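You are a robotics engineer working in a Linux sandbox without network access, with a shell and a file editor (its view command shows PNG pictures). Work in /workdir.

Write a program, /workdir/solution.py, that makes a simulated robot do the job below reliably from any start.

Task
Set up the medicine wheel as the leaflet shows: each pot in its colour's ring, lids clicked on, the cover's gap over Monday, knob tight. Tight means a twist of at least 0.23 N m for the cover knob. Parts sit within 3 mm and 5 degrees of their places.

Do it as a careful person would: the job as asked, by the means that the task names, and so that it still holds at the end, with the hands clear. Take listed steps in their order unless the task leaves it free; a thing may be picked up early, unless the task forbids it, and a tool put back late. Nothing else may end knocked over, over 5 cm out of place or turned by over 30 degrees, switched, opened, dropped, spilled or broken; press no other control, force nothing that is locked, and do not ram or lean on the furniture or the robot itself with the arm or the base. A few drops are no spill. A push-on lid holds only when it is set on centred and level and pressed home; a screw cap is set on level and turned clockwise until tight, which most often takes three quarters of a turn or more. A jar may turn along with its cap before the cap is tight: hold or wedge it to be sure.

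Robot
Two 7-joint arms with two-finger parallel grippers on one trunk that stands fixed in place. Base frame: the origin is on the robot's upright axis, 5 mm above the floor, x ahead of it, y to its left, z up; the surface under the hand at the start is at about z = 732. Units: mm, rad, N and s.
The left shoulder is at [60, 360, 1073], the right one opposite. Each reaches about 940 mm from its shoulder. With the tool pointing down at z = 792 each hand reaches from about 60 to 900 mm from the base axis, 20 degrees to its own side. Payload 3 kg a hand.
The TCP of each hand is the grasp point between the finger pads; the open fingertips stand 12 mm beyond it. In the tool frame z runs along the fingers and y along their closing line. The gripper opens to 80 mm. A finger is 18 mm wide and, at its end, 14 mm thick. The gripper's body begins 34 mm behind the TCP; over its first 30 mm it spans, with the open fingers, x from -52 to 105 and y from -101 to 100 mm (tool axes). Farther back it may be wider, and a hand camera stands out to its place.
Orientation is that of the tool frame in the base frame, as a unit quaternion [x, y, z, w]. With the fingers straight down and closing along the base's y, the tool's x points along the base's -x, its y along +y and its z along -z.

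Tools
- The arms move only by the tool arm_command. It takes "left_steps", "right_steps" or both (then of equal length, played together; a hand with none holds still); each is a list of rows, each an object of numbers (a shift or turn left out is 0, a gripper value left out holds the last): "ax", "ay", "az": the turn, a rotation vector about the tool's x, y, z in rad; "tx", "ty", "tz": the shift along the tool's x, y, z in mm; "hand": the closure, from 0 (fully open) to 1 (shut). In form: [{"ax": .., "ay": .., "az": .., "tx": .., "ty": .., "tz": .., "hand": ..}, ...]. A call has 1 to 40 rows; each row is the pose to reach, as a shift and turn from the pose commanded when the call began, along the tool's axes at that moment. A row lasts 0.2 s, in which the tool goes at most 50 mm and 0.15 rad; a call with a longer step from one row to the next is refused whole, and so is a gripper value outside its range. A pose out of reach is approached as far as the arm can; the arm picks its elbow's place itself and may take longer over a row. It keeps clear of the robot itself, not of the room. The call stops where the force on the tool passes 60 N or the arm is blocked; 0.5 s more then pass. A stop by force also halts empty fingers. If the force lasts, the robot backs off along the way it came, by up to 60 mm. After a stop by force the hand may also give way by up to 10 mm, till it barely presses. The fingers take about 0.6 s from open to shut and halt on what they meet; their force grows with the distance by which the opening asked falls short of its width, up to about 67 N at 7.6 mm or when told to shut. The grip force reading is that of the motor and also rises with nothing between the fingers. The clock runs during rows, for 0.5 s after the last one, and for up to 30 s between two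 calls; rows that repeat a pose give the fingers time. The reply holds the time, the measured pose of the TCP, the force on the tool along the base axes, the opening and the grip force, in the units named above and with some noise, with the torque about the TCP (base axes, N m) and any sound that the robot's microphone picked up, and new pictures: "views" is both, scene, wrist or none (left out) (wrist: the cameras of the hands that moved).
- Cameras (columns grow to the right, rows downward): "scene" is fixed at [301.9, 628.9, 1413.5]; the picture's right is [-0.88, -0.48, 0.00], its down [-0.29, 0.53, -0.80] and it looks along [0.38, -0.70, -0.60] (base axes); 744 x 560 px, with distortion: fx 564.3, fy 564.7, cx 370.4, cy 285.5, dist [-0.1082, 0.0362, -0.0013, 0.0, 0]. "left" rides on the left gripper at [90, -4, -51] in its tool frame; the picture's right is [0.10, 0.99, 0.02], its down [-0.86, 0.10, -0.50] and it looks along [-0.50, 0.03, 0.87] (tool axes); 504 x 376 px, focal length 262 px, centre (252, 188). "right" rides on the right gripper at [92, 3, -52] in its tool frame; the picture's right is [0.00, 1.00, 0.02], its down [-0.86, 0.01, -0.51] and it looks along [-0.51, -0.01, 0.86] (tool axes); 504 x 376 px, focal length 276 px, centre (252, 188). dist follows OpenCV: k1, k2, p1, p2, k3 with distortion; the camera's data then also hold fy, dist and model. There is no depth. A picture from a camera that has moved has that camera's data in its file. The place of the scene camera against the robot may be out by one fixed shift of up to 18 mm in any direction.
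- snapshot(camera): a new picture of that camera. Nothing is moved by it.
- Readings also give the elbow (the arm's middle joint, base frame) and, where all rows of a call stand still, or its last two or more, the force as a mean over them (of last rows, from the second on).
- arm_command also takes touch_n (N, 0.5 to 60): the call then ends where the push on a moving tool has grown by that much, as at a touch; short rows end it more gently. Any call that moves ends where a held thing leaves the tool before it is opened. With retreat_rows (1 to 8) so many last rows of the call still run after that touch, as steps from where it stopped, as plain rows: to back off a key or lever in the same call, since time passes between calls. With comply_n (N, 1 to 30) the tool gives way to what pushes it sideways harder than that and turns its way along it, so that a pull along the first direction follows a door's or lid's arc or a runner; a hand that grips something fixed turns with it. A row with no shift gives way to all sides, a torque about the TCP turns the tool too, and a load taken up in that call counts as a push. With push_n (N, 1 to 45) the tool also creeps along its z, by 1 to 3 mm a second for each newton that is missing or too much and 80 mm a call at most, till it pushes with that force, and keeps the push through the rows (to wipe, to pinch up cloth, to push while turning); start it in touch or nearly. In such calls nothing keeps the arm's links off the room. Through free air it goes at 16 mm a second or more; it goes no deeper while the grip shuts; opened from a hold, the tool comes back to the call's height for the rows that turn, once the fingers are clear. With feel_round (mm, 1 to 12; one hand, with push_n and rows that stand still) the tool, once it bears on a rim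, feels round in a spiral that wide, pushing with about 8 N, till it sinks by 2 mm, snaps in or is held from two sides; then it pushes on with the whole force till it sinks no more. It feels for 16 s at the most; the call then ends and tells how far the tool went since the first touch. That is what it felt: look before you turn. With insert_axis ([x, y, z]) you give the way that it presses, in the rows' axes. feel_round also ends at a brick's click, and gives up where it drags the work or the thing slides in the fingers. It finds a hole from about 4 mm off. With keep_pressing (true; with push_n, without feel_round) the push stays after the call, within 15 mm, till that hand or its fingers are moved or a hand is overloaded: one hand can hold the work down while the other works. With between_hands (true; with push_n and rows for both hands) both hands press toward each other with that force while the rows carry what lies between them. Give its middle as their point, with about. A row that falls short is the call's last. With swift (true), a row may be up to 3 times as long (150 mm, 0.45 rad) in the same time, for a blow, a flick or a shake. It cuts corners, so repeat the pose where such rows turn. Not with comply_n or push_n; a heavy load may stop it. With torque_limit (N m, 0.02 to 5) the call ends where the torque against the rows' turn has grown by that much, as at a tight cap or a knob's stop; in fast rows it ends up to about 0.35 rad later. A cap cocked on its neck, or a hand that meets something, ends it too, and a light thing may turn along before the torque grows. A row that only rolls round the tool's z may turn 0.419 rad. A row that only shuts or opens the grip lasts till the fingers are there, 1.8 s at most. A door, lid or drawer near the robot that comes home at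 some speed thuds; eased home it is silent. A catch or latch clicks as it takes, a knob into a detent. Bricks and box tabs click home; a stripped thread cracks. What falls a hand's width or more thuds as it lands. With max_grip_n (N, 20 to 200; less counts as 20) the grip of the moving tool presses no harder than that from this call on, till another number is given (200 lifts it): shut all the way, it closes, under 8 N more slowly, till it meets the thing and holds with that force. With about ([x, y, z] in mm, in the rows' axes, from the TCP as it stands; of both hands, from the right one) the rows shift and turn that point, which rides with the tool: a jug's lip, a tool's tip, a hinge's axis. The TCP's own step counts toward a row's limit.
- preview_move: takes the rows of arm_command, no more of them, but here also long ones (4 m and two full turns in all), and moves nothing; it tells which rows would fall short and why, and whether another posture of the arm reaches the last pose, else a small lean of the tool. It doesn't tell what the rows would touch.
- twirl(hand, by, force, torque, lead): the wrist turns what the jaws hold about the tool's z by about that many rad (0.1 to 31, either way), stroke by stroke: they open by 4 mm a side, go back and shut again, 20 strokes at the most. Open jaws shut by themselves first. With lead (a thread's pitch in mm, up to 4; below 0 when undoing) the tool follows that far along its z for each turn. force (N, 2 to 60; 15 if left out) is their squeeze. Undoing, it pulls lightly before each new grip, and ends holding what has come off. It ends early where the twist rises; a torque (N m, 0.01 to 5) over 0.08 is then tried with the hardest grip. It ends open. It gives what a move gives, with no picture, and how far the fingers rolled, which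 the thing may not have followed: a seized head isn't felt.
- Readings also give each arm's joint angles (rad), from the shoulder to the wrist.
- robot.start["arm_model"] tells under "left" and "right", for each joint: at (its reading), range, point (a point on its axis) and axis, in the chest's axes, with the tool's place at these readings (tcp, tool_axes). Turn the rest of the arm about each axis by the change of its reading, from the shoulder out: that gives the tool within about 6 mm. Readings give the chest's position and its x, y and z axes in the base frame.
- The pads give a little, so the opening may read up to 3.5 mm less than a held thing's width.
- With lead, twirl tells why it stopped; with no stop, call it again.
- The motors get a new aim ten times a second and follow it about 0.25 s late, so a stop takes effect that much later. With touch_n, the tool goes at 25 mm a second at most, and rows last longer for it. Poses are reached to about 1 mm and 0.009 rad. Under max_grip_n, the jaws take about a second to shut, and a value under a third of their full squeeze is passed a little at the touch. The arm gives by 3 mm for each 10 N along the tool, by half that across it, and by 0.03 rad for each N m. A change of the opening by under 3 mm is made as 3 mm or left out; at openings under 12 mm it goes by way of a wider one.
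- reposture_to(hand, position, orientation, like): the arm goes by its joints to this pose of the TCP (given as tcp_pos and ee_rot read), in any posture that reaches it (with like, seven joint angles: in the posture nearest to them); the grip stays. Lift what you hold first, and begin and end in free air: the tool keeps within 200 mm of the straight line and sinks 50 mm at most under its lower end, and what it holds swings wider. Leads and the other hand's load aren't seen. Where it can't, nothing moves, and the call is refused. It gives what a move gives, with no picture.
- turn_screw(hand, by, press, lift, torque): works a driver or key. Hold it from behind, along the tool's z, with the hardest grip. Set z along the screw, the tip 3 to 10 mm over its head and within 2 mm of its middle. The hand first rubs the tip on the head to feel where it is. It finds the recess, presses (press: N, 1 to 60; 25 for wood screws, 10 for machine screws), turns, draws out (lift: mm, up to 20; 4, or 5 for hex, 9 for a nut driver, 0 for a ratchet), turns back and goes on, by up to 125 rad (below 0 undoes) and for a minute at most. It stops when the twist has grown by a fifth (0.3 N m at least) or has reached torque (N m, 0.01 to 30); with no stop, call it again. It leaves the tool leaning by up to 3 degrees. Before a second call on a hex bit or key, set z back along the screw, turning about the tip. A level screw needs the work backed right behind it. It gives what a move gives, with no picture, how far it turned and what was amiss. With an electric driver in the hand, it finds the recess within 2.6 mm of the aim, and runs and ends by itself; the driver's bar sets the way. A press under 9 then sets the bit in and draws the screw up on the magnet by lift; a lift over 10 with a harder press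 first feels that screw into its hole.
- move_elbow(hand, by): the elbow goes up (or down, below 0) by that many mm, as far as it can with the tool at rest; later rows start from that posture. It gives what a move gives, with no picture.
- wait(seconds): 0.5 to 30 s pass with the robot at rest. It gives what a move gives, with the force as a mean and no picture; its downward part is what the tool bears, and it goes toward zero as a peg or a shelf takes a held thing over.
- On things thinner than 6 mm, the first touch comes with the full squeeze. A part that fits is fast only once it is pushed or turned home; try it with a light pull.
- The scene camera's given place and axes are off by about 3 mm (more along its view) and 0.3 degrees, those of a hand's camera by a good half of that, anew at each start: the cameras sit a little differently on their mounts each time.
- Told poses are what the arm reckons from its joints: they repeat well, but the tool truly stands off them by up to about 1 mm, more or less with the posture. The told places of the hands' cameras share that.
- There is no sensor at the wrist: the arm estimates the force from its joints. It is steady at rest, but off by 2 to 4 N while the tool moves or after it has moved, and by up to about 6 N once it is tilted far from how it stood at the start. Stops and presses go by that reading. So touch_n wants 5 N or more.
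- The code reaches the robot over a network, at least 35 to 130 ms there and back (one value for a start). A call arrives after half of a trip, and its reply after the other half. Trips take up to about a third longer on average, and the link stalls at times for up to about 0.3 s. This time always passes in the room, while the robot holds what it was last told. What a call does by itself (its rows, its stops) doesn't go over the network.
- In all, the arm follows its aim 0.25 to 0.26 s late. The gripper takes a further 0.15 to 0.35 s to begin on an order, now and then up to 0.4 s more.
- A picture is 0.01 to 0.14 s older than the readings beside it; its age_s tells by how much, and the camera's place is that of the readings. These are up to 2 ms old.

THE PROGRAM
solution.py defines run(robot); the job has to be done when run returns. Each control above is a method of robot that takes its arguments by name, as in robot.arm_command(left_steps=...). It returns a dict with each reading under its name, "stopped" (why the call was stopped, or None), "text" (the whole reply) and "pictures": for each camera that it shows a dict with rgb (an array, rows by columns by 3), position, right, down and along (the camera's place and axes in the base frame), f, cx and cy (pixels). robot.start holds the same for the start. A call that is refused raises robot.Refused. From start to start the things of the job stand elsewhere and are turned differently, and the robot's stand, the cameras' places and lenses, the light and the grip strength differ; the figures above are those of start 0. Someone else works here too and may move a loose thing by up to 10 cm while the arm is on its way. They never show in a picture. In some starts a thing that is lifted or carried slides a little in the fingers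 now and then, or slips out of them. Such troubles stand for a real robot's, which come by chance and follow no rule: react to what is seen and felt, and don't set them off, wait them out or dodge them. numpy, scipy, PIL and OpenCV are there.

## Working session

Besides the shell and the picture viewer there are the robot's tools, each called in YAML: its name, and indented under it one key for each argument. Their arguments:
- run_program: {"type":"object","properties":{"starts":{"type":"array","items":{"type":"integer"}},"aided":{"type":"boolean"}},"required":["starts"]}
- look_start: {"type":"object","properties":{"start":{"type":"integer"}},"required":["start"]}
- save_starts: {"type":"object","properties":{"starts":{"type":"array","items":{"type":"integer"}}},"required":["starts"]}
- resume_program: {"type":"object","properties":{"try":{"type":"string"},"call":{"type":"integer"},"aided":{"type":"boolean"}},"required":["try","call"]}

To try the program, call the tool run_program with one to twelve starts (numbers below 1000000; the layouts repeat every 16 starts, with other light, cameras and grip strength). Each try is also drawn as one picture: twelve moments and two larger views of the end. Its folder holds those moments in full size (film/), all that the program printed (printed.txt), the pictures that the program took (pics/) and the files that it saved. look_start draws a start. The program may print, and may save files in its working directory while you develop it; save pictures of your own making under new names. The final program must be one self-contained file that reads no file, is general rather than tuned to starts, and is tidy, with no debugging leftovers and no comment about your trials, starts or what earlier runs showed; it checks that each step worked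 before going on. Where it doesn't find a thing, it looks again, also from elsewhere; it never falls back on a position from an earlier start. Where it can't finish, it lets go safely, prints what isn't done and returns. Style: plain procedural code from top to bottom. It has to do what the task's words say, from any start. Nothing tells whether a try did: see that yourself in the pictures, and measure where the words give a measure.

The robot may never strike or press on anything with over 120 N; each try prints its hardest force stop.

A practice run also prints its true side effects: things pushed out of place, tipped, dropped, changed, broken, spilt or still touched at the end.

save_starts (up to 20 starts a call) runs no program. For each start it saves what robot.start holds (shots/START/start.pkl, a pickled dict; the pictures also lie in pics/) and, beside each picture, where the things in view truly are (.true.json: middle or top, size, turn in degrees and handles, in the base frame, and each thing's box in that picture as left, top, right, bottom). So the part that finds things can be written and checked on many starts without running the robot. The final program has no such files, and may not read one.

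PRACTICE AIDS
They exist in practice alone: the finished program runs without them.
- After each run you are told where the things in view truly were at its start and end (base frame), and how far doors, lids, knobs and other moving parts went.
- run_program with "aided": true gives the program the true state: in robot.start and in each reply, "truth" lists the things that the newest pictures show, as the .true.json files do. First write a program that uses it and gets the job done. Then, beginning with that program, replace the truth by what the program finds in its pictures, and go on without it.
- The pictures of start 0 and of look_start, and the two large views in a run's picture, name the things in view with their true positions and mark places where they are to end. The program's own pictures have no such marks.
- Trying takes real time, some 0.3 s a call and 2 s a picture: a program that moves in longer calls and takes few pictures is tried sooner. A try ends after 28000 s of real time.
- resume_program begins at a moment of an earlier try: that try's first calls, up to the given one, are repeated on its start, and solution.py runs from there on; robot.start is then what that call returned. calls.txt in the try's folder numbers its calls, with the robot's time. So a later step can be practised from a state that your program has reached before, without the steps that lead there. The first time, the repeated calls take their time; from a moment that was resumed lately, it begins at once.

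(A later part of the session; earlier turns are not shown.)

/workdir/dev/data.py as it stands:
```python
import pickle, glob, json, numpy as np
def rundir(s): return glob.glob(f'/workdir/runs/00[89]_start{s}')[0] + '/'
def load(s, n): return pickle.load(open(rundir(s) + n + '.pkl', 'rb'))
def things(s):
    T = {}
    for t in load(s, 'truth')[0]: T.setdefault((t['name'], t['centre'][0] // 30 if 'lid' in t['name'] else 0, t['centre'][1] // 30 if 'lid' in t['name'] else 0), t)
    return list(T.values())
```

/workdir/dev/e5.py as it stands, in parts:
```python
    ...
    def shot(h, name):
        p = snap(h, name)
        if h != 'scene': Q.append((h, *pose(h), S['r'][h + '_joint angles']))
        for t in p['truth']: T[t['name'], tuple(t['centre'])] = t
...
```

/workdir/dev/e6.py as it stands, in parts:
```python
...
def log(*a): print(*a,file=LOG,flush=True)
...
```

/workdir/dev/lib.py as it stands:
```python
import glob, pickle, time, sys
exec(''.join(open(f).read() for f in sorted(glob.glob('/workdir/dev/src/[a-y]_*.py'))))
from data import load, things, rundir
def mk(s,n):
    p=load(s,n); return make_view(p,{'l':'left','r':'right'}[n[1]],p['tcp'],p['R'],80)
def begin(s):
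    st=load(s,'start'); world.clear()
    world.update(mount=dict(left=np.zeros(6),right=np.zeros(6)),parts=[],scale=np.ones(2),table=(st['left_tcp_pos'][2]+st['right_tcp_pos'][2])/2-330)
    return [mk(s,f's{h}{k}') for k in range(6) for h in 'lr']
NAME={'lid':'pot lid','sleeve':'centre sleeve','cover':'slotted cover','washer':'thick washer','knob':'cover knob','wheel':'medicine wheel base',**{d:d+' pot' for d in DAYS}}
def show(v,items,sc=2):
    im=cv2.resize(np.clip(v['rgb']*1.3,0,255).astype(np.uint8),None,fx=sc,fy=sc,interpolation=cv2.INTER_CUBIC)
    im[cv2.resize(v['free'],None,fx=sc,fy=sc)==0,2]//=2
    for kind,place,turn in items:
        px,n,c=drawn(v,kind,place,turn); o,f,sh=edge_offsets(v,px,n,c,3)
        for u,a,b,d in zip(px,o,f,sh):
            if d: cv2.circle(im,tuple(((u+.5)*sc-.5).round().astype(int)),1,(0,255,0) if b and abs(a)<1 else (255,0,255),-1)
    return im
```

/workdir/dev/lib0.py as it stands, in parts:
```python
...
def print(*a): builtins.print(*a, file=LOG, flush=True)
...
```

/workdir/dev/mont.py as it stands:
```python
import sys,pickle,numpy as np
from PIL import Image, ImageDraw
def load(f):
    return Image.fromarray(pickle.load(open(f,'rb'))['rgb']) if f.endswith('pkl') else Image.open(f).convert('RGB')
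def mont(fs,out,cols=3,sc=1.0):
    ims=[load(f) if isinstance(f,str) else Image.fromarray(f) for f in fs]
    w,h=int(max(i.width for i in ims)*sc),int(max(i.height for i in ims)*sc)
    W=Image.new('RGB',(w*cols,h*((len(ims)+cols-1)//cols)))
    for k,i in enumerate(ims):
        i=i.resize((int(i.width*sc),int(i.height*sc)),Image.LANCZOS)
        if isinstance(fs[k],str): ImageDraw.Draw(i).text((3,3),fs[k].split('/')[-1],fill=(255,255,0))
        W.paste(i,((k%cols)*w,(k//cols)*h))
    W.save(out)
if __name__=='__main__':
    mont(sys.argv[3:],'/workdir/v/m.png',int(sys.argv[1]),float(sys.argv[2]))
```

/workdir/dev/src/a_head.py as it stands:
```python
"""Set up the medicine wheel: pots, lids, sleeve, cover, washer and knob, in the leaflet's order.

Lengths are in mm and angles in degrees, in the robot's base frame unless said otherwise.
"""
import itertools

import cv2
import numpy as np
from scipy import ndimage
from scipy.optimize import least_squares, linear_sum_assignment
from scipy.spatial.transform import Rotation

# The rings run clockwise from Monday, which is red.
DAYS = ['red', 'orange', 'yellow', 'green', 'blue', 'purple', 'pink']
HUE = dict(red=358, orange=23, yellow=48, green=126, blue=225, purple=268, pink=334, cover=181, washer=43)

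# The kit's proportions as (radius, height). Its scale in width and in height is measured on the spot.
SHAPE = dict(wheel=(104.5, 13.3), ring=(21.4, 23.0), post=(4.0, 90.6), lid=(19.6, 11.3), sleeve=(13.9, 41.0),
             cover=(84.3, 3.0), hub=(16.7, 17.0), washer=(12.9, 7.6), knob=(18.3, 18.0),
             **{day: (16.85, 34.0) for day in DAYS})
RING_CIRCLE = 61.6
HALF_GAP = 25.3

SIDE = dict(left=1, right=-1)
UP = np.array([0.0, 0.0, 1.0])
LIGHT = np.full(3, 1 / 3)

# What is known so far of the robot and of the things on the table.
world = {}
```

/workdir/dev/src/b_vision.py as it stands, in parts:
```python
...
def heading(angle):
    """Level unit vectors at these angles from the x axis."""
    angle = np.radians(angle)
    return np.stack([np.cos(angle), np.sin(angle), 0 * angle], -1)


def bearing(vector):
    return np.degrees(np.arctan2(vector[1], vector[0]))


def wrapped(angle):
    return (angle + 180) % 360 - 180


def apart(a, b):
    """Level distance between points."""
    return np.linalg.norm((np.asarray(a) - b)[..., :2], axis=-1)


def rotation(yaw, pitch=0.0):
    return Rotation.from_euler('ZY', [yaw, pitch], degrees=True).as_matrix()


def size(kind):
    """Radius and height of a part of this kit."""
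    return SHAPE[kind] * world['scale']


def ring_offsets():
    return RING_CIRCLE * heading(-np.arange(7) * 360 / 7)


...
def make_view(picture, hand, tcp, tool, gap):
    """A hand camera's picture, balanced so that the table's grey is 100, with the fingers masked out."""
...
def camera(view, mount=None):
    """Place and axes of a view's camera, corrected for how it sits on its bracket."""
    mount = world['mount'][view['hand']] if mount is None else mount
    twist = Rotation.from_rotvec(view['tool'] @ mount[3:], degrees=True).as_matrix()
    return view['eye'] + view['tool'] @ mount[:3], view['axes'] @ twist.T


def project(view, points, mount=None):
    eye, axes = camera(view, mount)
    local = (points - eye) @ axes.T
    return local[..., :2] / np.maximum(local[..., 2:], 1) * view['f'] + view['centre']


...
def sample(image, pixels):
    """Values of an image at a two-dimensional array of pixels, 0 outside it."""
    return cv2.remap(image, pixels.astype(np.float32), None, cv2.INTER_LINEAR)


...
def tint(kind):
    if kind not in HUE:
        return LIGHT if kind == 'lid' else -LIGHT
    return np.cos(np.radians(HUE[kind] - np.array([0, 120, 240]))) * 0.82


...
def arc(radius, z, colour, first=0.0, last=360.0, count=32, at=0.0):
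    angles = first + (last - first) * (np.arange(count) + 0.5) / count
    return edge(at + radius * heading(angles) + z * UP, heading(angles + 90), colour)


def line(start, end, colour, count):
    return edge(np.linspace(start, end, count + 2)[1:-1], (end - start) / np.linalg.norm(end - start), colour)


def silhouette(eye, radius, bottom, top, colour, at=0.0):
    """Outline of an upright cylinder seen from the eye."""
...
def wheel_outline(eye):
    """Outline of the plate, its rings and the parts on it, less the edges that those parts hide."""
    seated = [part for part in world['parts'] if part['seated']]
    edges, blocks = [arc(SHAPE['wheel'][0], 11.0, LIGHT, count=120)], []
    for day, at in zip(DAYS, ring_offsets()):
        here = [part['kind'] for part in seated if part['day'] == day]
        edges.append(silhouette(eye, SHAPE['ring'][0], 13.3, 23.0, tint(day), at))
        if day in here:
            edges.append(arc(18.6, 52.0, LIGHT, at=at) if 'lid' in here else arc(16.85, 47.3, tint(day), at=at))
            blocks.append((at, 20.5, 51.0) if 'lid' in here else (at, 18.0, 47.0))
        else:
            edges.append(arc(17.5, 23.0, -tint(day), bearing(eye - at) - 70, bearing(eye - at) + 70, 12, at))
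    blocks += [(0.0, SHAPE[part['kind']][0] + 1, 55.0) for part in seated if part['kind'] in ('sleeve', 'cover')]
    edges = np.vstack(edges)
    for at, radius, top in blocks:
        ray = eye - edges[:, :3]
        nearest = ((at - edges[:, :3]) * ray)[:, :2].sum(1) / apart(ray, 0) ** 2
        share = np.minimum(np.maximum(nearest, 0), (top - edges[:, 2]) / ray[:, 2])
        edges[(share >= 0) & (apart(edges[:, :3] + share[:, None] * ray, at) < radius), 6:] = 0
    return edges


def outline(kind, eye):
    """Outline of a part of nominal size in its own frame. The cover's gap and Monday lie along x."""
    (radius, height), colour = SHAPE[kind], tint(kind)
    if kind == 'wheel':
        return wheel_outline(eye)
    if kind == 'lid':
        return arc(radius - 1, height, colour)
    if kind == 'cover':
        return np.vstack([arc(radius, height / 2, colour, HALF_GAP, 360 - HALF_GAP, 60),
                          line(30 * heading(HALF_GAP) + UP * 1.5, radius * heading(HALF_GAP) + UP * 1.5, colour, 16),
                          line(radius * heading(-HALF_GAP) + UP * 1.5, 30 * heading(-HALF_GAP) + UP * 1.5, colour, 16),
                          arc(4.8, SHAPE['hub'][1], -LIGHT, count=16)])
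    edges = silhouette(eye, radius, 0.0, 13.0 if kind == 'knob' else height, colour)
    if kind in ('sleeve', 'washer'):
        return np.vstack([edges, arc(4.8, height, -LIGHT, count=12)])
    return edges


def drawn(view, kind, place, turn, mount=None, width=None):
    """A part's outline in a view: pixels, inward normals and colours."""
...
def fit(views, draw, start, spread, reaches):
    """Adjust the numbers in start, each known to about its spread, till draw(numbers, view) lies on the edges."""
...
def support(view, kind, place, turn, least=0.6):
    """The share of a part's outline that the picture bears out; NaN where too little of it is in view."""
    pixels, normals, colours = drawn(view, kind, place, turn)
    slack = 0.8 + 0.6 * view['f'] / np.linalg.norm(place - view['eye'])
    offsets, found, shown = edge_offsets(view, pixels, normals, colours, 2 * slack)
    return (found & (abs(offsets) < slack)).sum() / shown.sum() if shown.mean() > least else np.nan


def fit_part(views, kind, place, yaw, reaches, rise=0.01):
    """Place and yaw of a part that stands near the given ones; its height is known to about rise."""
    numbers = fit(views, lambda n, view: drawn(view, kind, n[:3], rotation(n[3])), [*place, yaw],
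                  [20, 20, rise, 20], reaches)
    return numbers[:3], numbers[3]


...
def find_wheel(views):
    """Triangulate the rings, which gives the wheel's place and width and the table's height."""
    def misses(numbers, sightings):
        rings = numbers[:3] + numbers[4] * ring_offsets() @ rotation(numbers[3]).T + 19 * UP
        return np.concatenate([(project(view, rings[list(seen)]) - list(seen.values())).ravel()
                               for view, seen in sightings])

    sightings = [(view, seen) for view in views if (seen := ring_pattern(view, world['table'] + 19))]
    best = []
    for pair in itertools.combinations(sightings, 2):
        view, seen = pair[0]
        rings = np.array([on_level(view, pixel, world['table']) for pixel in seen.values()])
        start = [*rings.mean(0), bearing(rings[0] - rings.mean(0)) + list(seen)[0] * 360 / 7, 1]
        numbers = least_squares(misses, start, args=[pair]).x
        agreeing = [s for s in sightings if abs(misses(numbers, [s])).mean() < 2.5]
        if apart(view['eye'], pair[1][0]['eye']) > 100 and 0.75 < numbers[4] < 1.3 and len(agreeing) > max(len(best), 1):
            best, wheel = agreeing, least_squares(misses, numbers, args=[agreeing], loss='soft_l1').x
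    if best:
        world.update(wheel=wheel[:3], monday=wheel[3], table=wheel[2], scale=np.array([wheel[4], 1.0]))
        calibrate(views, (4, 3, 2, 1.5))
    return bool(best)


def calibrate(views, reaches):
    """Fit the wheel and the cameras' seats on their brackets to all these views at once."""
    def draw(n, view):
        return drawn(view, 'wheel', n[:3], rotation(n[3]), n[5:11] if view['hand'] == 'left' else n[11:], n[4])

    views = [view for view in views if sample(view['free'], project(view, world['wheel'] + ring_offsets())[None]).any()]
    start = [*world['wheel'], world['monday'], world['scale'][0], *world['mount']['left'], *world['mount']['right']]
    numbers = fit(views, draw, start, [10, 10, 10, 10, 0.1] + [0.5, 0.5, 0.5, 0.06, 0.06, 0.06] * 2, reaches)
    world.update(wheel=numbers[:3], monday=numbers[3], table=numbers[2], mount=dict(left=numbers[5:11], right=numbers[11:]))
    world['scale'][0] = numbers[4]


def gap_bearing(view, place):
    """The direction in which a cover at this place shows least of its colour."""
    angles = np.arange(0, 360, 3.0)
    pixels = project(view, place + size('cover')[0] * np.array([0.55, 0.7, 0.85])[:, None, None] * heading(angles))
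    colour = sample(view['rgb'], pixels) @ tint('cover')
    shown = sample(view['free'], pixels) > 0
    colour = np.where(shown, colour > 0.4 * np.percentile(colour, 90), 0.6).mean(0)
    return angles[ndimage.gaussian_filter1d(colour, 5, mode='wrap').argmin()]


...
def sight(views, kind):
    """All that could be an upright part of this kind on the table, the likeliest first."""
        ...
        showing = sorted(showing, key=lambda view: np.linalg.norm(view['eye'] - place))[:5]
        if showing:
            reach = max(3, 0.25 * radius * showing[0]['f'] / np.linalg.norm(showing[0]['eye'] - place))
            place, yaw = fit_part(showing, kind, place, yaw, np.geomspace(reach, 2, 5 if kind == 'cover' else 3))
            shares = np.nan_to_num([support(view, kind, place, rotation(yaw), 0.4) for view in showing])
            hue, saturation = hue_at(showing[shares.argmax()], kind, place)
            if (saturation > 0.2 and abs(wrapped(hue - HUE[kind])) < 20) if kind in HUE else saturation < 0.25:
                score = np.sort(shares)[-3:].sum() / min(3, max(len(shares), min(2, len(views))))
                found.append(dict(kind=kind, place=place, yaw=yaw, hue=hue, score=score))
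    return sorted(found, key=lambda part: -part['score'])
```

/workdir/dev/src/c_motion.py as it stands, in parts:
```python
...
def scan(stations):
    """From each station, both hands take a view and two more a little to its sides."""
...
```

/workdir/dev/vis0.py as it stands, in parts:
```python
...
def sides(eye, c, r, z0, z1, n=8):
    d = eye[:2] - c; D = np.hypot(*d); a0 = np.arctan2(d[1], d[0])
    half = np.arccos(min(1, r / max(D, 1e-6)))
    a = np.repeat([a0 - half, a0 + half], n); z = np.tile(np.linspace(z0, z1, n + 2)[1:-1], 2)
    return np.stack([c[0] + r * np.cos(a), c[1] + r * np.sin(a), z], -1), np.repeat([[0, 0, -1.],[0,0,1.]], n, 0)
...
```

```bash
cd /workdir && for s in 39 40 41 42; do echo $s; cut -c1-60 runs/010_start$s/log.txt | awk '{printf "%s:%s  ",$1,$2}'; echo; done; head -3 runs/010_start40/log.txt
cd dev && python3 - <<'E'
import re
s=open('src/b_vision.py').read()
s+='''def solid_points(view, *beside):
    """Points on the edges that a view shows, ranged by matching them in views from a little to its sides."""
    def detail(shot):
        grey = np.log(shot['rgb'].mean(2) + 15)
        return grey - cv2.GaussianBlur(grey, (0, 0), 3)

    eye, axes = camera(view)
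    picture, others = detail(view), [detail(other) for other in beside]
    pixels = np.indices(picture.shape[::-1]).T
    rays = np.dstack([(pixels - view['centre']) / view['f'], np.ones(picture.shape)]) @ axes
    corners = [0, 0, -1, -1], [0, -1, 0, -1]
    nearness = np.arange(1 / 1800, 1 / 100, 1 / (60 * view['f']))
    costs = np.zeros((len(nearness), *picture.shape), np.float32)
    for cost, near in zip(costs, nearness):
        for other, image in zip(beside, others):
            warp = cv2.getPerspectiveTransform(np.float32(project(other, eye + rays[corners] / near)),
                                               np.float32(pixels[corners]))
            image = cv2.warpPerspective(image * other['free'], warp, picture.shape[::-1])
            cost += cv2.blur((picture - image) ** 2 + 1e-5, (9, 9)) / cv2.blur(picture ** 2 + image ** 2 + 1e-5, (9, 9))
    best = 1 + costs[1:-1].argmin(0)
    before, least, after = (np.take_along_axis(costs, best[None] + k, 0)[0] for k in (-1, 0, 1))
    costs[abs(np.arange(len(nearness))[:, None, None] - best) < 4] = 2
    level = best + 0.5 * (before - after) / (before + after - 2 * least + 1e-6)
    sure = (least < 0.3) & (costs.min(0) > 2 * least + 0.15) & (cv2.erode(view['free'], np.ones((9, 9))) > 0)
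    sure &= cv2.morphologyEx(best.astype(np.uint8), cv2.MORPH_GRADIENT, np.ones((3, 3))) < 3
    _, patch, stats, _ = cv2.connectedComponentsWithStats(sure.astype(np.uint8))
    sure &= (stats[patch, cv2.CC_STAT_AREA] > 120) & (abs(picture) > 0.02)
    return eye + rays[sure] / np.interp(level[sure], np.arange(len(nearness)), nearness)[:, None]


'''
open('src/b_vision.py','w').write(s)
open('lib.py','a').write('''
def begin2(s):
    raw,T,z=pickle.load(open(glob.glob(f'/workdir/runs/*_start{s}/scan.pkl')[-1],'rb')); world.clear()
    world.update(mount=dict(left=np.zeros(6),right=np.zeros(6)),parts=[],scale=np.ones(2),table=z,high=z+430)
    V=[make_view(*r) for r in raw[:48]]; tr=[]
    for k in range(0,len(V),6): tr+=zip(V[k+2:k+4],V[k:k+2],V[k+4:k+6])
    return tr,T
def topmap(P,T,z0):
    im=np.zeros((500,800,3),np.uint8); P=P[np.argsort(P[:,2])]; P=P[(P[:,2]>z0-12)&(abs(P[:,1])<799)&(abs(P[:,0]-650)<499)]
    c=cv2.applyColorMap(np.clip((P[:,2]-z0)/320*235+20,0,255).astype(np.uint8)[:,None],cv2.COLORMAP_TURBO)[:,0,::-1]; c[P[:,2]<z0+15]=60
    for d in ((0,0),(0,1),(1,0),(1,1)): im[np.clip(((1150-P[:,0])/2).astype(int)+d[0],0,499),np.clip(((800-P[:,1])/2).astype(int)+d[1],0,799)]=c
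    for t in T:
        if t['name'] in NAME.values(): continue
        b=t['centre']+np.array([[1,1,0],[1,-1,0],[-1,-1,0],[-1,1,0]])*np.array(t['size'])/2@rotation(t['yaw']).T
        u=np.c_[(800-b[:,1])/2,(1150-b[:,0])/2].astype(np.int32); cv2.polylines(im,[u],True,(255,255,255)); cv2.putText(im,f"{t['name'][:8]} {t['foot_top_z'][1]-z0:.0f}",tuple(u.min(0)),0,.4,(255,255,255))
    return im
''')
E
cat > t6.py <<'E'
from lib import *
for s in map(int,sys.argv[1:]):
    tr,T=begin2(s); t0=time.time()
    P=[solid_points(*t) for t in tr]; print(s,time.time()-t0,sum(map(len,P)))
    pickle.dump((P,T+things(s-16)),open(f'/tmp/p{s}.pkl','wb'))
E
cat > t7.py <<'E'
from lib import *
from mont import mont
ims=[]
for s in map(int,sys.argv[1:]):
    P,T=pickle.load(open(f'/tmp/p{s}.pkl','rb')); z0=[t for t in T if 'base' in t['name']][0]['foot_top_z'][0]
    ims.append(topmap(np.vstack(P),T,z0))
mont(ims,'/workdir/v/m.png',2)
E
export OMP_NUM_THREADS=1; (python3 t6.py 32 33 34 & python3 t6.py 35 36 37; wait); python3 t7.py 32 33 34 35 36 37
```

```text
39
0:36.3  12:35.7  18:37.4  23:50.4  27:50.9  31:50.8  35:50.8  -12:35.7  -18:36.4  -23:50.7  -27:50.6  -31:50.4  -35:50.4  -45:60.0  
40
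0:34.1  12:33.9  18:34.9  23:59.4  27:59.5  31:59.4  35:59.6  -12:33.5  -18:34.7  -23:59.5  -27:59.5  -31:59.6  -35:59.5  -45:59.8  
41
0:34.5  12:34.6  18:34.6  23:46.2  27:46.7  31:46.1  35:46.5  -12:34.7  -18:34.8  -23:46.4  -27:46.4  -31:46.3  -35:46.4  -45:55.7  
42
0:59.7  12:59.6  18:59.8  23:59.5  27:60.1  31:60.5  35:47.2  -12:60.0  -18:36.5  -23:40.8  -27:60.0  -31:59.9  -35:59.8  -45:60.3  
0 34.1 [ 1.9 -0.7  2. ] stopped in row 7 (right hand): the force on the tool changed by as much as was asked; the commanded pose now lies on the row's line, as far along as the tool got
12 33.9 [1.2 1.1 1.3] stopped in row 6 (right hand): the force on the tool changed by as much as was asked; the commanded pose now lies on the row's line, as far along as the tool got
18 34.9 [ 0.4 -0.7  1.6] stopped in row 7 (right hand): the force on the tool changed by as much as was asked; the commanded pose now lies on the row's line, as far along as the tool got
35 11.051658868789673 348810
36 10.02018690109253 342504
37 9.361496925354004 381645
32 11.453747749328613 380091
33 9.925884485244751 329772
34 9.444254636764526 301283
```

View /workdir/v/m.png

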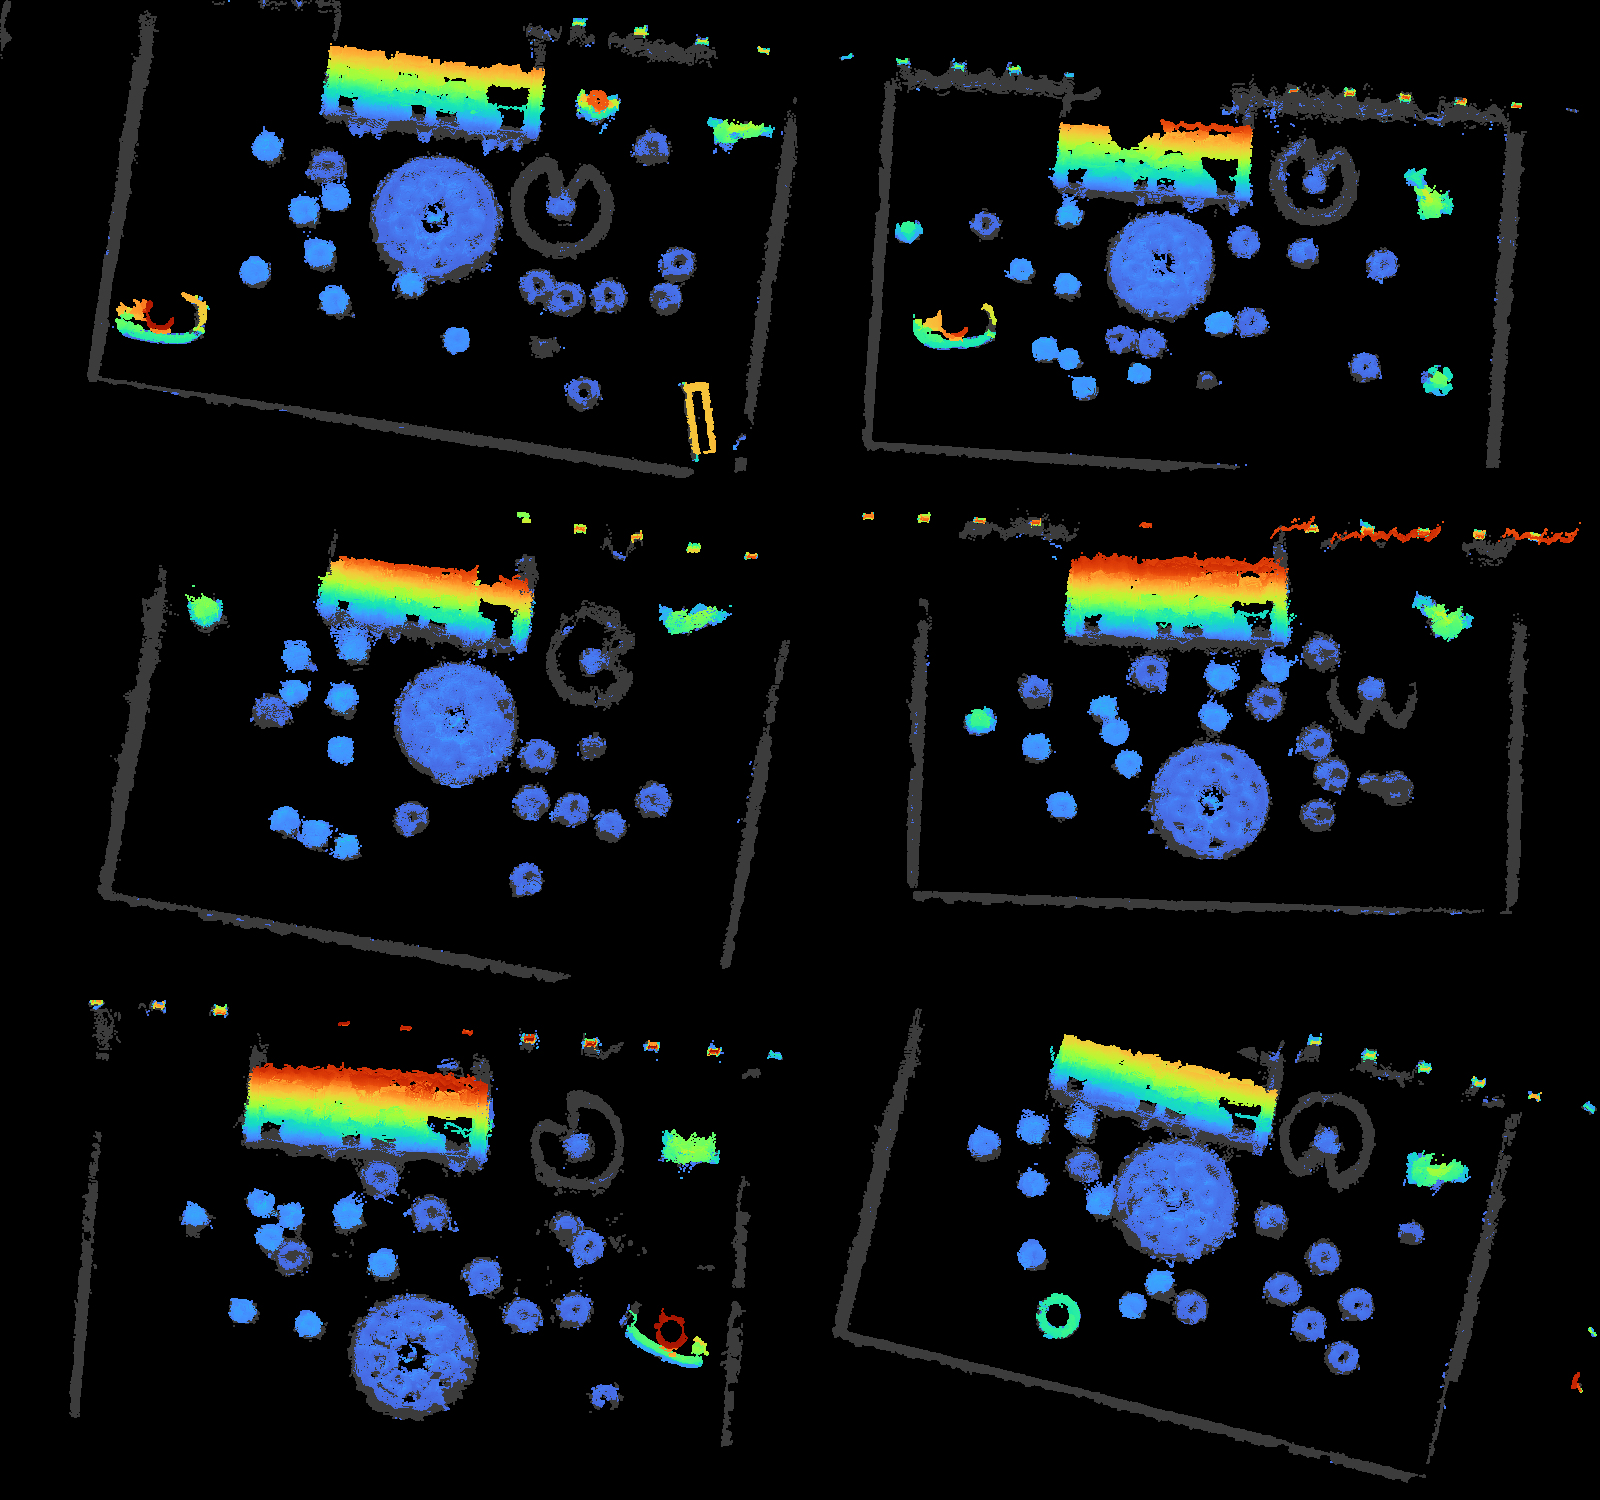

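```bash
cd /workdir/dev && python3 - <<'E'
s=open('src/a_head.py').read()
a=s.index("SHAPE ="); b=s.index("SIDE =")
s=s[:a]+'''SHAPE = dict(wheel=(104.4, 13.3), ring=(21.2, 23.8), post=(4.0, 90.6), lid=(19.7, 11.3), sleeve=(13.5, 41.0),
             cover=(84.3, 3.0), hub=(16.7, 17.0), washer=(12.5, 7.6), knob=(17.7, 18.0),
             **{day: (16.7, 34.0) for day in DAYS})
RING_CIRCLE = 61.6
HALF_GAP = 25.3
# Height of a part's foot over the table where it first meets its seat, and where it comes to rest.
SEAT = dict(lid=(47.3, 41.5), sleeve=(90.6, 13.3), cover=(90.6, 54.3), washer=(90.6, 71.3), knob=(90.6, 86.6),
            **{day: (23.8, 13.3) for day in DAYS})
# Height of the fingertips over the foot of a part that they hold.
TIPS = dict(lid=2.0, sleeve=28.0, cover=5.5, washer=1.2, knob=2.0, **{day: 17.0 for day in DAYS})

'''+s[b:]
open('src/a_head.py','w').write(s)

s=open('src/b_vision.py').read()
def rep(a,b):
    global s
    assert s.count(a)==1,a
    s=s.replace(a,b)
rep("arc(SHAPE['wheel'][0], 11.0,","arc(SHAPE['wheel'][0], 11.6,")
rep("SHAPE['ring'][0], 13.3, 23.0,","SHAPE['ring'][0], 14.2, SHAPE['ring'][1],")
rep("arc(18.6, 52.0, LIGHT, at=at) if 'lid' in here else arc(16.85, 47.3,","arc(19.7, 51.3, LIGHT, at=at) if 'lid' in here else arc(16.7, 47.3,")
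rep("arc(17.5, 23.0,","arc(17.45, 22.6,")
rep("return arc(radius - 1, height, colour)","return arc(radius, height - 0.3, colour)")
rep("arc(4.8, SHAPE['hub'][1], -LIGHT","arc(4.4, SHAPE['hub'][1] - 0.5, -LIGHT")
rep("arc(4.8, height, -LIGHT","arc(4.4, height - 0.5, -LIGHT")
rep("silhouette(eye, radius, 0.0, 13.0","silhouette(eye, radius, 1.5 if kind in DAYS else 0.5, 13.0")
rep("np.log(shot['rgb'].mean(2) + 15)","np.log(shot['rgb'].min(2) + 20)")
rep("slack = 0.8 + 0.6","slack = 1.0 + 0.5")
a=s.index("def calibrate("); b=s.index("def gap_bearing")
s=s[:a]+'''def search_wheel(view):
    """Rough place and turn of the wheel near where it last stood, from its plate's rim and its rings' colours."""
    def shade(points):
        pixels = project(view, points)
        return np.where(sample(view['free'], pixels)[..., None] > 0, sample(view['rgb'], pixels), np.nan)

    places = world['wheel'] + np.mgrid[-130:131:3, -130:131:3, 0:1].reshape(3, -1).T
    inside, outside = (shade(places[:, None] + (size('wheel')[0] + off) * heading(np.arange(0, 360, 5.0)) + 12 * UP)
                       for off in (-3, 3))
    place = places[np.nansum(np.clip(inside.min(2) - outside.min(2), -25, 25), 1).argmax()]
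    turns, circle = np.arange(0, 360, 2.0), 19 * heading(np.arange(0, 360, 15.0)) + 21 * UP
    match = sum(np.nansum(shade(place + world['scale'][0] * (RING_CIRCLE * heading(turns - k * 360 / 7)[:, None] + circle))
                          @ tint(day), 1) for k, day in enumerate(DAYS))
    return place, turns[match.argmax()]


def track_wheel(view):
    """Bring the wheel's place up to date from a close view. Returns whether the view shows it."""
    place, turn = world['wheel'], world['monday']
    for reaches in ((5, 3, 2, 1.5), (12, 8, 5, 3, 2, 1.5)):
        place, turn = fit_part([view], 'wheel', np.append(place[:2], world['table']), turn, reaches, 0.2)
        share = support(view, 'wheel', place, rotation(turn), 0.1)
        trace('wheel', place, turn, share)
        if share > 0.62:
            world.update(wheel=place, monday=turn)
            return True
        place, turn = search_wheel(view)
    return False


'''+s[b:]
rep("""        world.update(wheel=wheel[:3], monday=wheel[3], table=wheel[2], scale=np.array([wheel[4], 1.0]))
        calibrate(views, (4, 3, 2, 1.5))
""","""        wheel = fit([view for view, _ in best], lambda n, view: drawn(view, 'wheel', n[:3], rotation(n[3]), width=n[4]),
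                    wheel, [10, 10, 10, 10, 0.1], (4, 3, 2))
        world.update(wheel=wheel[:3], monday=wheel[3], table=wheel[2], scale=np.array([wheel[4], 1.0]))
""")
rep("found.append(dict(kind=kind, place=place, yaw=yaw, hue=hue, score=score))","""found.append(dict(kind=kind, place=place, yaw=yaw, hue=hue, score=score, views=showing,
                                  seated=False, day=None))""")
rep("    return sorted(found, key=lambda part: -part['score'])\n",'''    return sorted((part for part in found if part['score'] > 0.55), key=lambda part: -part['score'])


def find_parts(views):
    """Find all parts that are not yet on the wheel. Returns the kinds of those that are missing."""
    parts = world['parts'] = [part for part in world['parts'] if part['seated']]
    wanted = DAYS + ['lid'] * 7 + ['sleeve', 'cover', 'washer', 'knob']
    for part in parts:
        wanted.remove(part['kind'])
    things = []
    for thing in sorted((thing for kind in set(wanted) for thing in sight(views, kind)), key=lambda t: -t['score']):
        if all(apart(thing['place'], other['place']) > 20 for other in things):
            things.append(thing)
    doubt = np.full((len(wanted), len(things)), 9.0)
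    for (i, kind), (j, thing) in itertools.product(enumerate(wanted), enumerate(things)):
        if kind in DAYS and thing['kind'] in DAYS and abs(wrapped(thing['hue'] - HUE[kind])) < 20:
            doubt[i, j] = 1 - thing['score'] + (wrapped(thing['hue'] - HUE[kind]) / 40) ** 2
        elif kind == thing['kind']:
            doubt[i, j] = 1 - thing['score']
    chosen = {i: j for i, j in zip(*linear_sum_assignment(doubt)) if doubt[i, j] < 9}
    parts += [dict(things[j], kind=wanted[i]) for i, j in chosen.items()]
    return [kind for i, kind in enumerate(wanted) if i not in chosen]


def track_part(view, part):
    """Bring a loose part's place up to date from a close view. Returns whether the view shows it."""
    kind, others = part['kind'], [other for other in world['parts'] if other is not part and not other['seated']]
    place, yaw = fit_part([view], kind, np.append(part['place'][:2], world['table']), part['yaw'], (9, 6, 3, 2, 1.5))
    share = support(view, kind, place, rotation(yaw), 0.3)
    trace('part', kind, place, yaw, share)
    if not share > 0.6:
        things = [thing for thing in sight([view], kind) if apart(thing['place'], part['place']) < 200
                  and all(apart(thing['place'], other['place']) > 20 for other in others)]
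        if not things:
            return False
        place, yaw = things[0]['place'], things[0]['yaw']
    part.update(place=place, yaw=yaw)
    return True
''')
s+='''def map_obstacles(points):
    """Upright columns (x, y, top, radius), with a margin, that stand for everything but the kit."""
    points = points[(points[:, 2] > world['table'] + 20) & (points[:, 0] > 180) & (apart(points, 0) < 1300)]
    for kind, place in [('wheel', world['wheel'])] + [(part['kind'], part['place']) for part in world['parts']]:
        top = size(dict(wheel='post', cover='hub').get(kind, kind))[1]
        points = points[(apart(points, place) > size(kind)[0] + 28) | (points[:, 2] > world['table'] + top + 30)]
    points = points[np.argsort(-points[:, 2])]
    _, cell, counts = np.unique(points[:, :2] // 10, axis=0, return_inverse=True, return_counts=True)
    fifth_highest = (np.cumsum(counts) - counts + 4)[counts > 10]
    tops = points[np.argsort(cell.ravel(), kind='stable')[fifth_highest]]
    height = tops[:, 2] - world['table']
    world['obstacles'] = np.column_stack([tops[:, :2], tops[:, 2] + 0.05 * height, 2 + 0.08 * height])


'''
open('src/b_vision.py','w').write(s)
E
cat > src/c_plan.py <<'E'
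# ---------------------------------------------------------------- planning
# A pose is x, y, z, yaw and tilt. At yaw 0 the camera is on the robot's side of the hand. The tilt is about
# the fingers' closing line, so they can hold an upright part at any tilt.

def tool_axes(pose):
    return rotation(pose[3], 180 - pose[4])


def at_height(pose, z):
    return np.array([pose[0], pose[1], z, pose[3], pose[4]])


def shoulder(hand):
    return np.array([60.0, 360.0 * SIDE[hand], 1073.0])


def tip_drop(tilt):
    """How far the lowest corner of the fingertips lies under the TCP."""
    return 12.1 * np.cos(np.radians(tilt)) + 9 * abs(np.sin(np.radians(tilt)))


def grip_width(kind):
    return 2 * size('hub' if kind == 'cover' else kind)[0]


def seat_place(day, height):
    """A point over a day's ring or, for no day, on the post's axis, at this nominal height."""
    offset = ring_offsets()[DAYS.index(day)] if day else np.zeros(3)
    return world['wheel'] + rotation(world['monday']) @ (offset + height * UP) * world['scale'][[0, 0, 1]]


def columns():
    """All that stands on the table, as upright columns (x, y, top, radius)."""
    things = [('wheel', world['wheel']), ('post', world['wheel'])] + [('ring', seat_place(day, 0)) for day in DAYS]
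    for part in world['parts']:
        place = seat_place(part['day'], SEAT[part['kind']][1]) if part['seated'] else part['place']
        if not any(world[hand]['load'] is part for hand in SIDE):
            things += [(part['kind'], place)] + [('hub', place)] * (part['kind'] == 'cover')
    return np.vstack([[[*(place + size(kind)[1] * UP), size(kind)[0]] for kind, place in things], world['obstacles']])


def arm_points(hand, poses):
    """Wrist and elbow for each pose."""
    tilt = np.radians(poses[:, 4:])
    along = np.sin(tilt) * heading(poses[:, 3]) - np.cos(tilt) * UP
    back = shoulder(hand) - poses[:, :3]
    back -= (back * along).sum(1, keepdims=True) * along
    wrist = poses[:, :3] - 207 * along + 88 * back / np.linalg.norm(back, axis=1, keepdims=True)
    out = wrist - shoulder(hand)
    span = np.linalg.norm(out, axis=1, keepdims=True)
    rise = np.arcsin(out[:, 2:] / span) + np.arccos(np.clip((span ** 2 + 327 ** 2 - 393 ** 2) / (654 * span), -1, 1))
    return wrist, shoulder(hand) + 327 * (np.cos(rise) * heading(bearing(out.T)) + np.sin(rise) * UP)


def clearance(hand, poses, opening, things, load=()):
    """For poses of one tilt: the least distance of hand, forearm and load (radius, depth) from the columns."""
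    half = opening / 2
    boxes = [(-9, 9, half, half + 14, 2, 12), (-9, 9, half, half + 15, -8, 2), (-10.5, 10.5, half, half + 21, -20, -8),
             (-10.5, 10.5, half, half + 27, -34, -20), (-19, 19, 0, 102, -60, -34), (-32, 32, 0, 104, -100, -60),
             (32, 70, 0, 25, -100, -55), (70, 115, 0, 35, -90, -36), (-85, 85, 0, 55, -140, -100),
             (-62, 62, 0, 62, -220, -140)]
    things = things[apart(things[:, None, :3], poses[:, :3]).min(1) - things[:, 3] < np.where(
        things[:, 2] > poses[:, 2].min() + 100, 600, 190)]
    dx, dy, top = (things[:, :3] - poses[:, None, :3]).transpose(2, 0, 1)
    cos, sin, _ = heading(poses[:, 3:4]).transpose(2, 0, 1)
    ahead, aside = dx * cos + dy * sin, abs(dy * cos - dx * sin)
    least, gaps = np.full(len(poses), 50.0), []
    for x0, x1, y0, y1, z0, z1 in boxes:
        corners = np.array(list(itertools.product((x0, x1), (y0, y1), (z0, z1)))) @ rotation(0, 180 - poses[0, 4]).T
        low, high = corners.min(0), corners.max(0)
        level = np.hypot(ahead - np.clip(ahead, low[0], high[0]), aside - np.clip(aside, y0, y1))
        gaps.append(np.maximum(level - things[:, 3], low[2] - top))
        if z1 < 0:
            least = np.minimum(least, poses[:, 2] + low[2] - world['table'])
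    wrist, elbow = arm_points(hand, poses)
    discs = [(wrist + share * (elbow - wrist), 105, 60) for share in (0, 0.25, 0.5, 0.75)]
    for centre, radius, depth in discs + ([(poses[:, :3], *load)] if load else []):
        level = apart(things[:, :3], centre[:, None]) - radius
        gaps.append(np.maximum(level - things[:, 3], centre[:, 2:] - depth - things[:, 2]))
    return np.minimum(least, np.min(gaps, axis=(0, 2), initial=50))


def stances(hand, tips, tilt, opening, yaws=np.arange(0, 360, 4.0)):
    """Poses with the fingertips at this point, one for each yaw, and what each costs in risk and awkwardness."""
    outward = bearing(tips - shoulder(hand))
    twist = wrapped(SIDE[hand] * (yaws - outward) + 50) - 50
    poses = np.array([[*(tips + tip_drop(tilt) * UP), outward + SIDE[hand] * turn, tilt] for turn in twist])
    span = np.linalg.norm(arm_points(hand, poses)[0] - shoulder(hand), axis=1)
    within = (span > 245) & (span < 706) & (twist > -192) & (twist < 86)
    costs = np.full(len(poses), np.inf)
    if within.any():
        things = columns()
        room = clearance(hand, poses[within], opening, things[apart(things[:, :3], tips) > 8])
        costs[within] = 10 * np.exp(-room / 2) + np.exp(-room / 15)
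    return poses, costs + 0.2 * (twist / 90) ** 2 + abs(tilt) / 10 + np.exp((span - 706) / 8)


def best_stance(hand, tips, opening, tilts=TILTS):
    options = [stances(hand, tips, tilt, opening) for tilt in tilts]
    poses, costs = np.vstack([poses for poses, _ in options]), np.concatenate([costs for _, costs in options])
    costs += abs(poses[:, 3:] - world[hand]['pose'][3:]).sum(1) / 100
    return poses[costs.argmin()], costs.min()


def ways_to_hold(kind, foot, spare, turn=0.0):
    """For each hand and tilt, the stances round a part that stands at foot, with the fingers this much too wide."""
    tips = foot + TIPS[kind] * world['scale'][1] * UP
    return {(hand, tilt): stances(hand, tips, tilt, grip_width(kind) + spare, turn + np.arange(0, 360, 4.0))
            for hand in SIDE for tilt in TILTS}


def best_transfer(part, takes, puts, keep_turn):
    """The cheapest pair of stances for taking a part and putting it down, with one hand at one tilt."""
    plans = []
    for (hand, tilt), (take_poses, take_costs) in takes.items():
        put_poses, put_costs = puts[hand, tilt]
        costs = take_costs[:, None] + put_costs + abs(take_poses[:, 3:4] - put_poses[:, 3]) / 300
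        costs += 8 * keep_turn * (1 - np.eye(len(costs))) + 0.5 * (hand != world['busy'])
        i, j = np.unravel_index(costs.argmin(), costs.shape)
        plans.append(dict(part=part, hand=hand, take=take_poses[i], put=put_poses[j], cost=costs[i, j],
                          urgency=min(put_costs[j], 99) - min(take_costs[i], 99) + (hand == world['busy'])))
    return min(plans, key=lambda plan: plan['cost'])


def free_spot(radius, near):
    """A bare place among the parts' first places with room for this radius, by preference close to near."""
    spots = np.mgrid[330:900:15, -600:600:15, 0:1].reshape(3, -1).T + world['table'] * UP
    spots = spots[[cv2.pointPolygonTest(world['area'], tuple(spot[:2]), False) > 0 for spot in spots]]
    things = columns()
    room = (apart(things[:, :3], spots[:, None]) - things[:, 3] - 0.5 * (things[:, 2] - world['table'])).min(1)
    return spots[np.argmax(10 * np.minimum(room, radius + 30) - apart(spots, near))]


def plan_next(parts):
    """Choose the part to fit next, its day, the hand and the stances. Seats that are getting cramped come first.

    Where no hand can do the whole way, the plan has a spot within easy reach of both to leave the part on.
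    """
    kind = parts[0]['kind']
    lidded = [part['day'] for part in world['parts'] if part['kind'] == 'lid' and part['seated']]
    days = [day for day in DAYS if day not in lidded] if kind == 'lid' else \
        [part['kind'] if kind in DAYS else None for part in parts]
    takes = [(part, ways_to_hold(kind, part['place'], 8, part['yaw'])) for part in parts]
    plans = []
    for day in days:
        puts = ways_to_hold(kind, seat_place(day, SEAT[kind][1]), 5, world['monday'])
        plans.append(min((dict(best_transfer(part, ways, puts, kind == 'cover'), day=day) for part, ways in takes
                          if part['kind'] == day or kind not in DAYS), key=lambda plan: plan['cost']))
    if safe := [plan for plan in plans if plan['cost'] < RISKY]:
        return max(safe, key=lambda plan: plan['urgency'])
    direct = min(plans, key=lambda plan: plan['cost'])
    spot = free_spot(size(kind)[0], np.array([520, 0, 0]))
    ways = next(ways for part, ways in takes if part is direct['part'])
    relay = dict(best_transfer(direct['part'], ways, ways_to_hold(kind, spot, 8), False), spot=spot)
    plan = relay if relay['cost'] < direct['cost'] / 2 and not direct['part'].get('relayed') else direct
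    if plan['cost'] > 5 * RISKY:
        raise RuntimeError(f'no hand can get at the {label(plan["part"])} safely')
    return plan


E
sed -i "s/^UP = np.array/TILTS = (0, 8, -8, 16, -16, 24, -24, 32, -32)\nRISKY = 20.0\nUP = np.array/" src/a_head.py
rm src/c_motion.py
cat > src/d_motion.py <<'E'
# ---------------------------------------------------------------- moving the arms

def reading(hand, name):
    return np.array(world['reply'][f'{hand}_{name}'], float)


def measured(hand):
    return reading(hand, 'tcp_pos'), Rotation.from_quat(reading(hand, 'ee_rot')).as_matrix()


def command(**arguments):
    reply = world['reply'] = world['robot'].arm_command(**arguments)
    world['heard'] += ' '.join(line for line in reply['text'].splitlines() if line.startswith('heard'))
    return reply['stopped']


def follow_reading(hand, share):
    """Rows count from the pose that the arm is told to hold: correct the record of it by a share of the reading."""
    arm, (tcp, tool) = world[hand], measured(hand)
    origin, axes = arm['pose'][:3], tool_axes(arm['pose'])
    twist = Rotation.from_rotvec(share * Rotation.from_matrix(axes.T @ tool).as_rotvec())
    arm['aim'] = origin + share * (tcp - origin), axes @ twist.as_matrix()
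    if share == 1:
        yaw = arm['pose'][3] + wrapped(bearing(tool[:, 1]) - 90 - arm['pose'][3])
        arm['pose'] = np.array([*tcp, yaw, np.degrees(np.arcsin(tool[:, 2] @ heading(yaw)))])


def in_steps(start, waypoints, step, turn):
    poses = [start]
    for goal in waypoints:
        way = goal - poses[-1]
        count = int(max(np.linalg.norm(way[:3]) / step, np.linalg.norm(way[3:]) / turn)) + 1
        poses += list(np.linspace(poses[-1], goal, count + 1)[1:])
    return poses


def rows(hand, poses):
    origin, axes = world[hand]['aim']
    numbers = [[*(pose[:3] - origin) @ axes, *Rotation.from_matrix(axes.T @ tool_axes(pose)).as_rotvec(),
                1 - world[hand]['opening'] / 80] for pose in poses]
    return [dict(zip(('tx', 'ty', 'tz', 'ax', 'ay', 'az', 'hand'), map(float, row))) for row in numbers]


def move_hands(routes, step=42.0, turn=7.5, contact=False, **options):
    """Lead each hand through its waypoints. Returns why the move was stopped, or None."""
    paths = {hand: in_steps(world[hand]['pose'], route, step, turn) for hand, route in routes.items()}
    length = max(map(len, paths.values()))
    for first in range(0, length - 1, 40):
        legs = {hand: (path + path[-1:] * (length - len(path)))[first:first + 41] for hand, path in paths.items()}
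        stopped = command(**{f'{hand}_steps': rows(hand, leg[1:]) for hand, leg in legs.items()}, **options)
        for hand, leg in legs.items():
            tcp, tool = measured(hand)
            passed = np.array(in_steps(leg[0], leg[1:], 0.2, 0.1) if stopped else leg[-1:])
            miss = np.linalg.norm(passed[:, :3] - tcp, axis=1) + abs(wrapped(bearing(tool[:, 1]) - 90 - passed[:, 3]))
            world[hand]['pose'] = passed[miss.argmin()]
            follow_reading(hand, 0 if contact else 1 if stopped else 0.4 if miss.min() < 8 else 0.9)
        if stopped:
            return stopped
    return None


def move(hand, *waypoints, **options):
    return move_hands({hand: waypoints}, **options)


def lower(hand, z, step=2.0, force=7):
    """Go straight down to z or till the hand is borne. Returns the TCP's height."""
    move(hand, at_height(world[hand]['pose'], z), step=step, contact=True, touch_n=force)
    return reading(hand, 'tcp_pos')[2]


def grip(hand, opening, force=30):
    world[hand]['opening'] = float(np.clip(opening, 0, 80))
    command(**{f'{hand}_steps': [dict(hand=1 - world[hand]['opening'] / 80)]}, max_grip_n=force)
    return reading(hand, 'finger_gap')


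def look(hand):
    picture = world['robot'].snapshot(camera=hand)['pictures'][hand]
    return make_view(picture, hand, *measured(hand), reading(hand, 'finger_gap'))


def load_extent(hand):
    """Radius of what the hand holds and how far it hangs under the TCP."""
    part = world[hand]['load']
    return (size(part['kind'])[0] + 3, np.linalg.norm(part['hold'][:3])) if part else (10, 15)


def cruising_height(hand):
    """The height at which the hand and its load pass over the wheel and all parts, wherever they stand."""
    return world['table'] + size('post')[1] + 14 + load_extent(hand)[1]


def travel(hand, goal):
    """Go up, across at the lowest level that is clear, and down to the goal. Returns whether the hand got there."""
    start, things = world[hand]['pose'], columns()
    path = np.array(in_steps(start, [goal], 25, 12))
    for level in np.arange(cruising_height(hand), world['high'] + 30, 30):
        first, last = at_height(start, max(level, start[2])), at_height(goal, max(level, goal[2]))
        path[:, 2] = np.linspace(first[2], last[2], len(path))
        if all(clearance(hand, pose[None], world[hand]['opening'], things, load_extent(hand))[0] > 4 for pose in path):
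            break
    return not move(hand, first, last, goal)


def park(hand):
    rest = np.array([330, 480 * SIDE[hand], world['high'], 0, 0])
    if np.linalg.norm(world[hand]['pose'] - rest) > 10:
        travel(hand, rest)


def engage(hand):
    """Leave the table to this hand."""
    park('left' if hand == 'right' else 'right')
    world.update(busy=hand, table=world[hand].get('table', world['table']))


E
cat > src/e_job.py <<'E'
# ---------------------------------------------------------------- getting to know the table

def start_up(robot):
    world.clear()
    world.update(robot=robot, reply=robot.start, heard='', busy=None, parts=[], scale=np.ones(2),
                 mount={hand: np.zeros(6) for hand in SIDE})
    for hand in SIDE:
        world[hand] = dict(pose=np.zeros(5), opening=80.0, load=None)
        follow_reading(hand, 1)
    level = np.mean([world[hand]['pose'][2] for hand in SIDE])
    world.update(high=level + 100, table=level - 330)
    move_hands({hand: [at_height(world[hand]['pose'], world['high'])] for hand in SIDE})


def look_from_above(x, y, tilt):
    """Both hands take a view from high up, one to each side of this place."""
    move_hands({hand: [np.array([x, y + 260 * side, world['high'], 0, tilt])] for hand, side in SIDE.items()})
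    return [look(hand) for hand in SIDE]


def survey():
    """Find the wheel, the parts and whatever else stands on the table."""
    views, spare, points = [], [], []
    for x, y, tilt in STATIONS:
        beside, here, ahead = (look_from_above(x + dx, y + dy, tilt) for dx, dy in ((0, 60), (0, 0), (60, 0)))
        views += here
        spare += beside + ahead
        points += map(solid_points, here, beside, ahead)
    if not (find_wheel(views) or find_wheel(spare)):
        raise RuntimeError('the wheel was not found')
    if find_parts(views):
        search_table(spare)
    map_obstacles(np.vstack(points))
    world['area'] = cv2.convexHull(np.float32([part['place'][:2] for part in world['parts']]))


def search_table(views=()):
    """Look over the whole table again, from other places, for the parts that are still loose."""
    views = [*views, *(view for x, y, tilt in STATIONS for view in look_from_above(x + 30, y + 30, tilt - 8))]
    if missing := find_parts(views):
        raise RuntimeError('not found standing on the table: ' + ', '.join(label(dict(kind=kind)) for kind in missing))


def feel_height(hand, point):
    """Touch what lies at about this point with the shut fingertips. Returns its height, or None."""
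    pose, cost = best_stance(hand, point, 0)
    world[hand]['opening'] = 0.0
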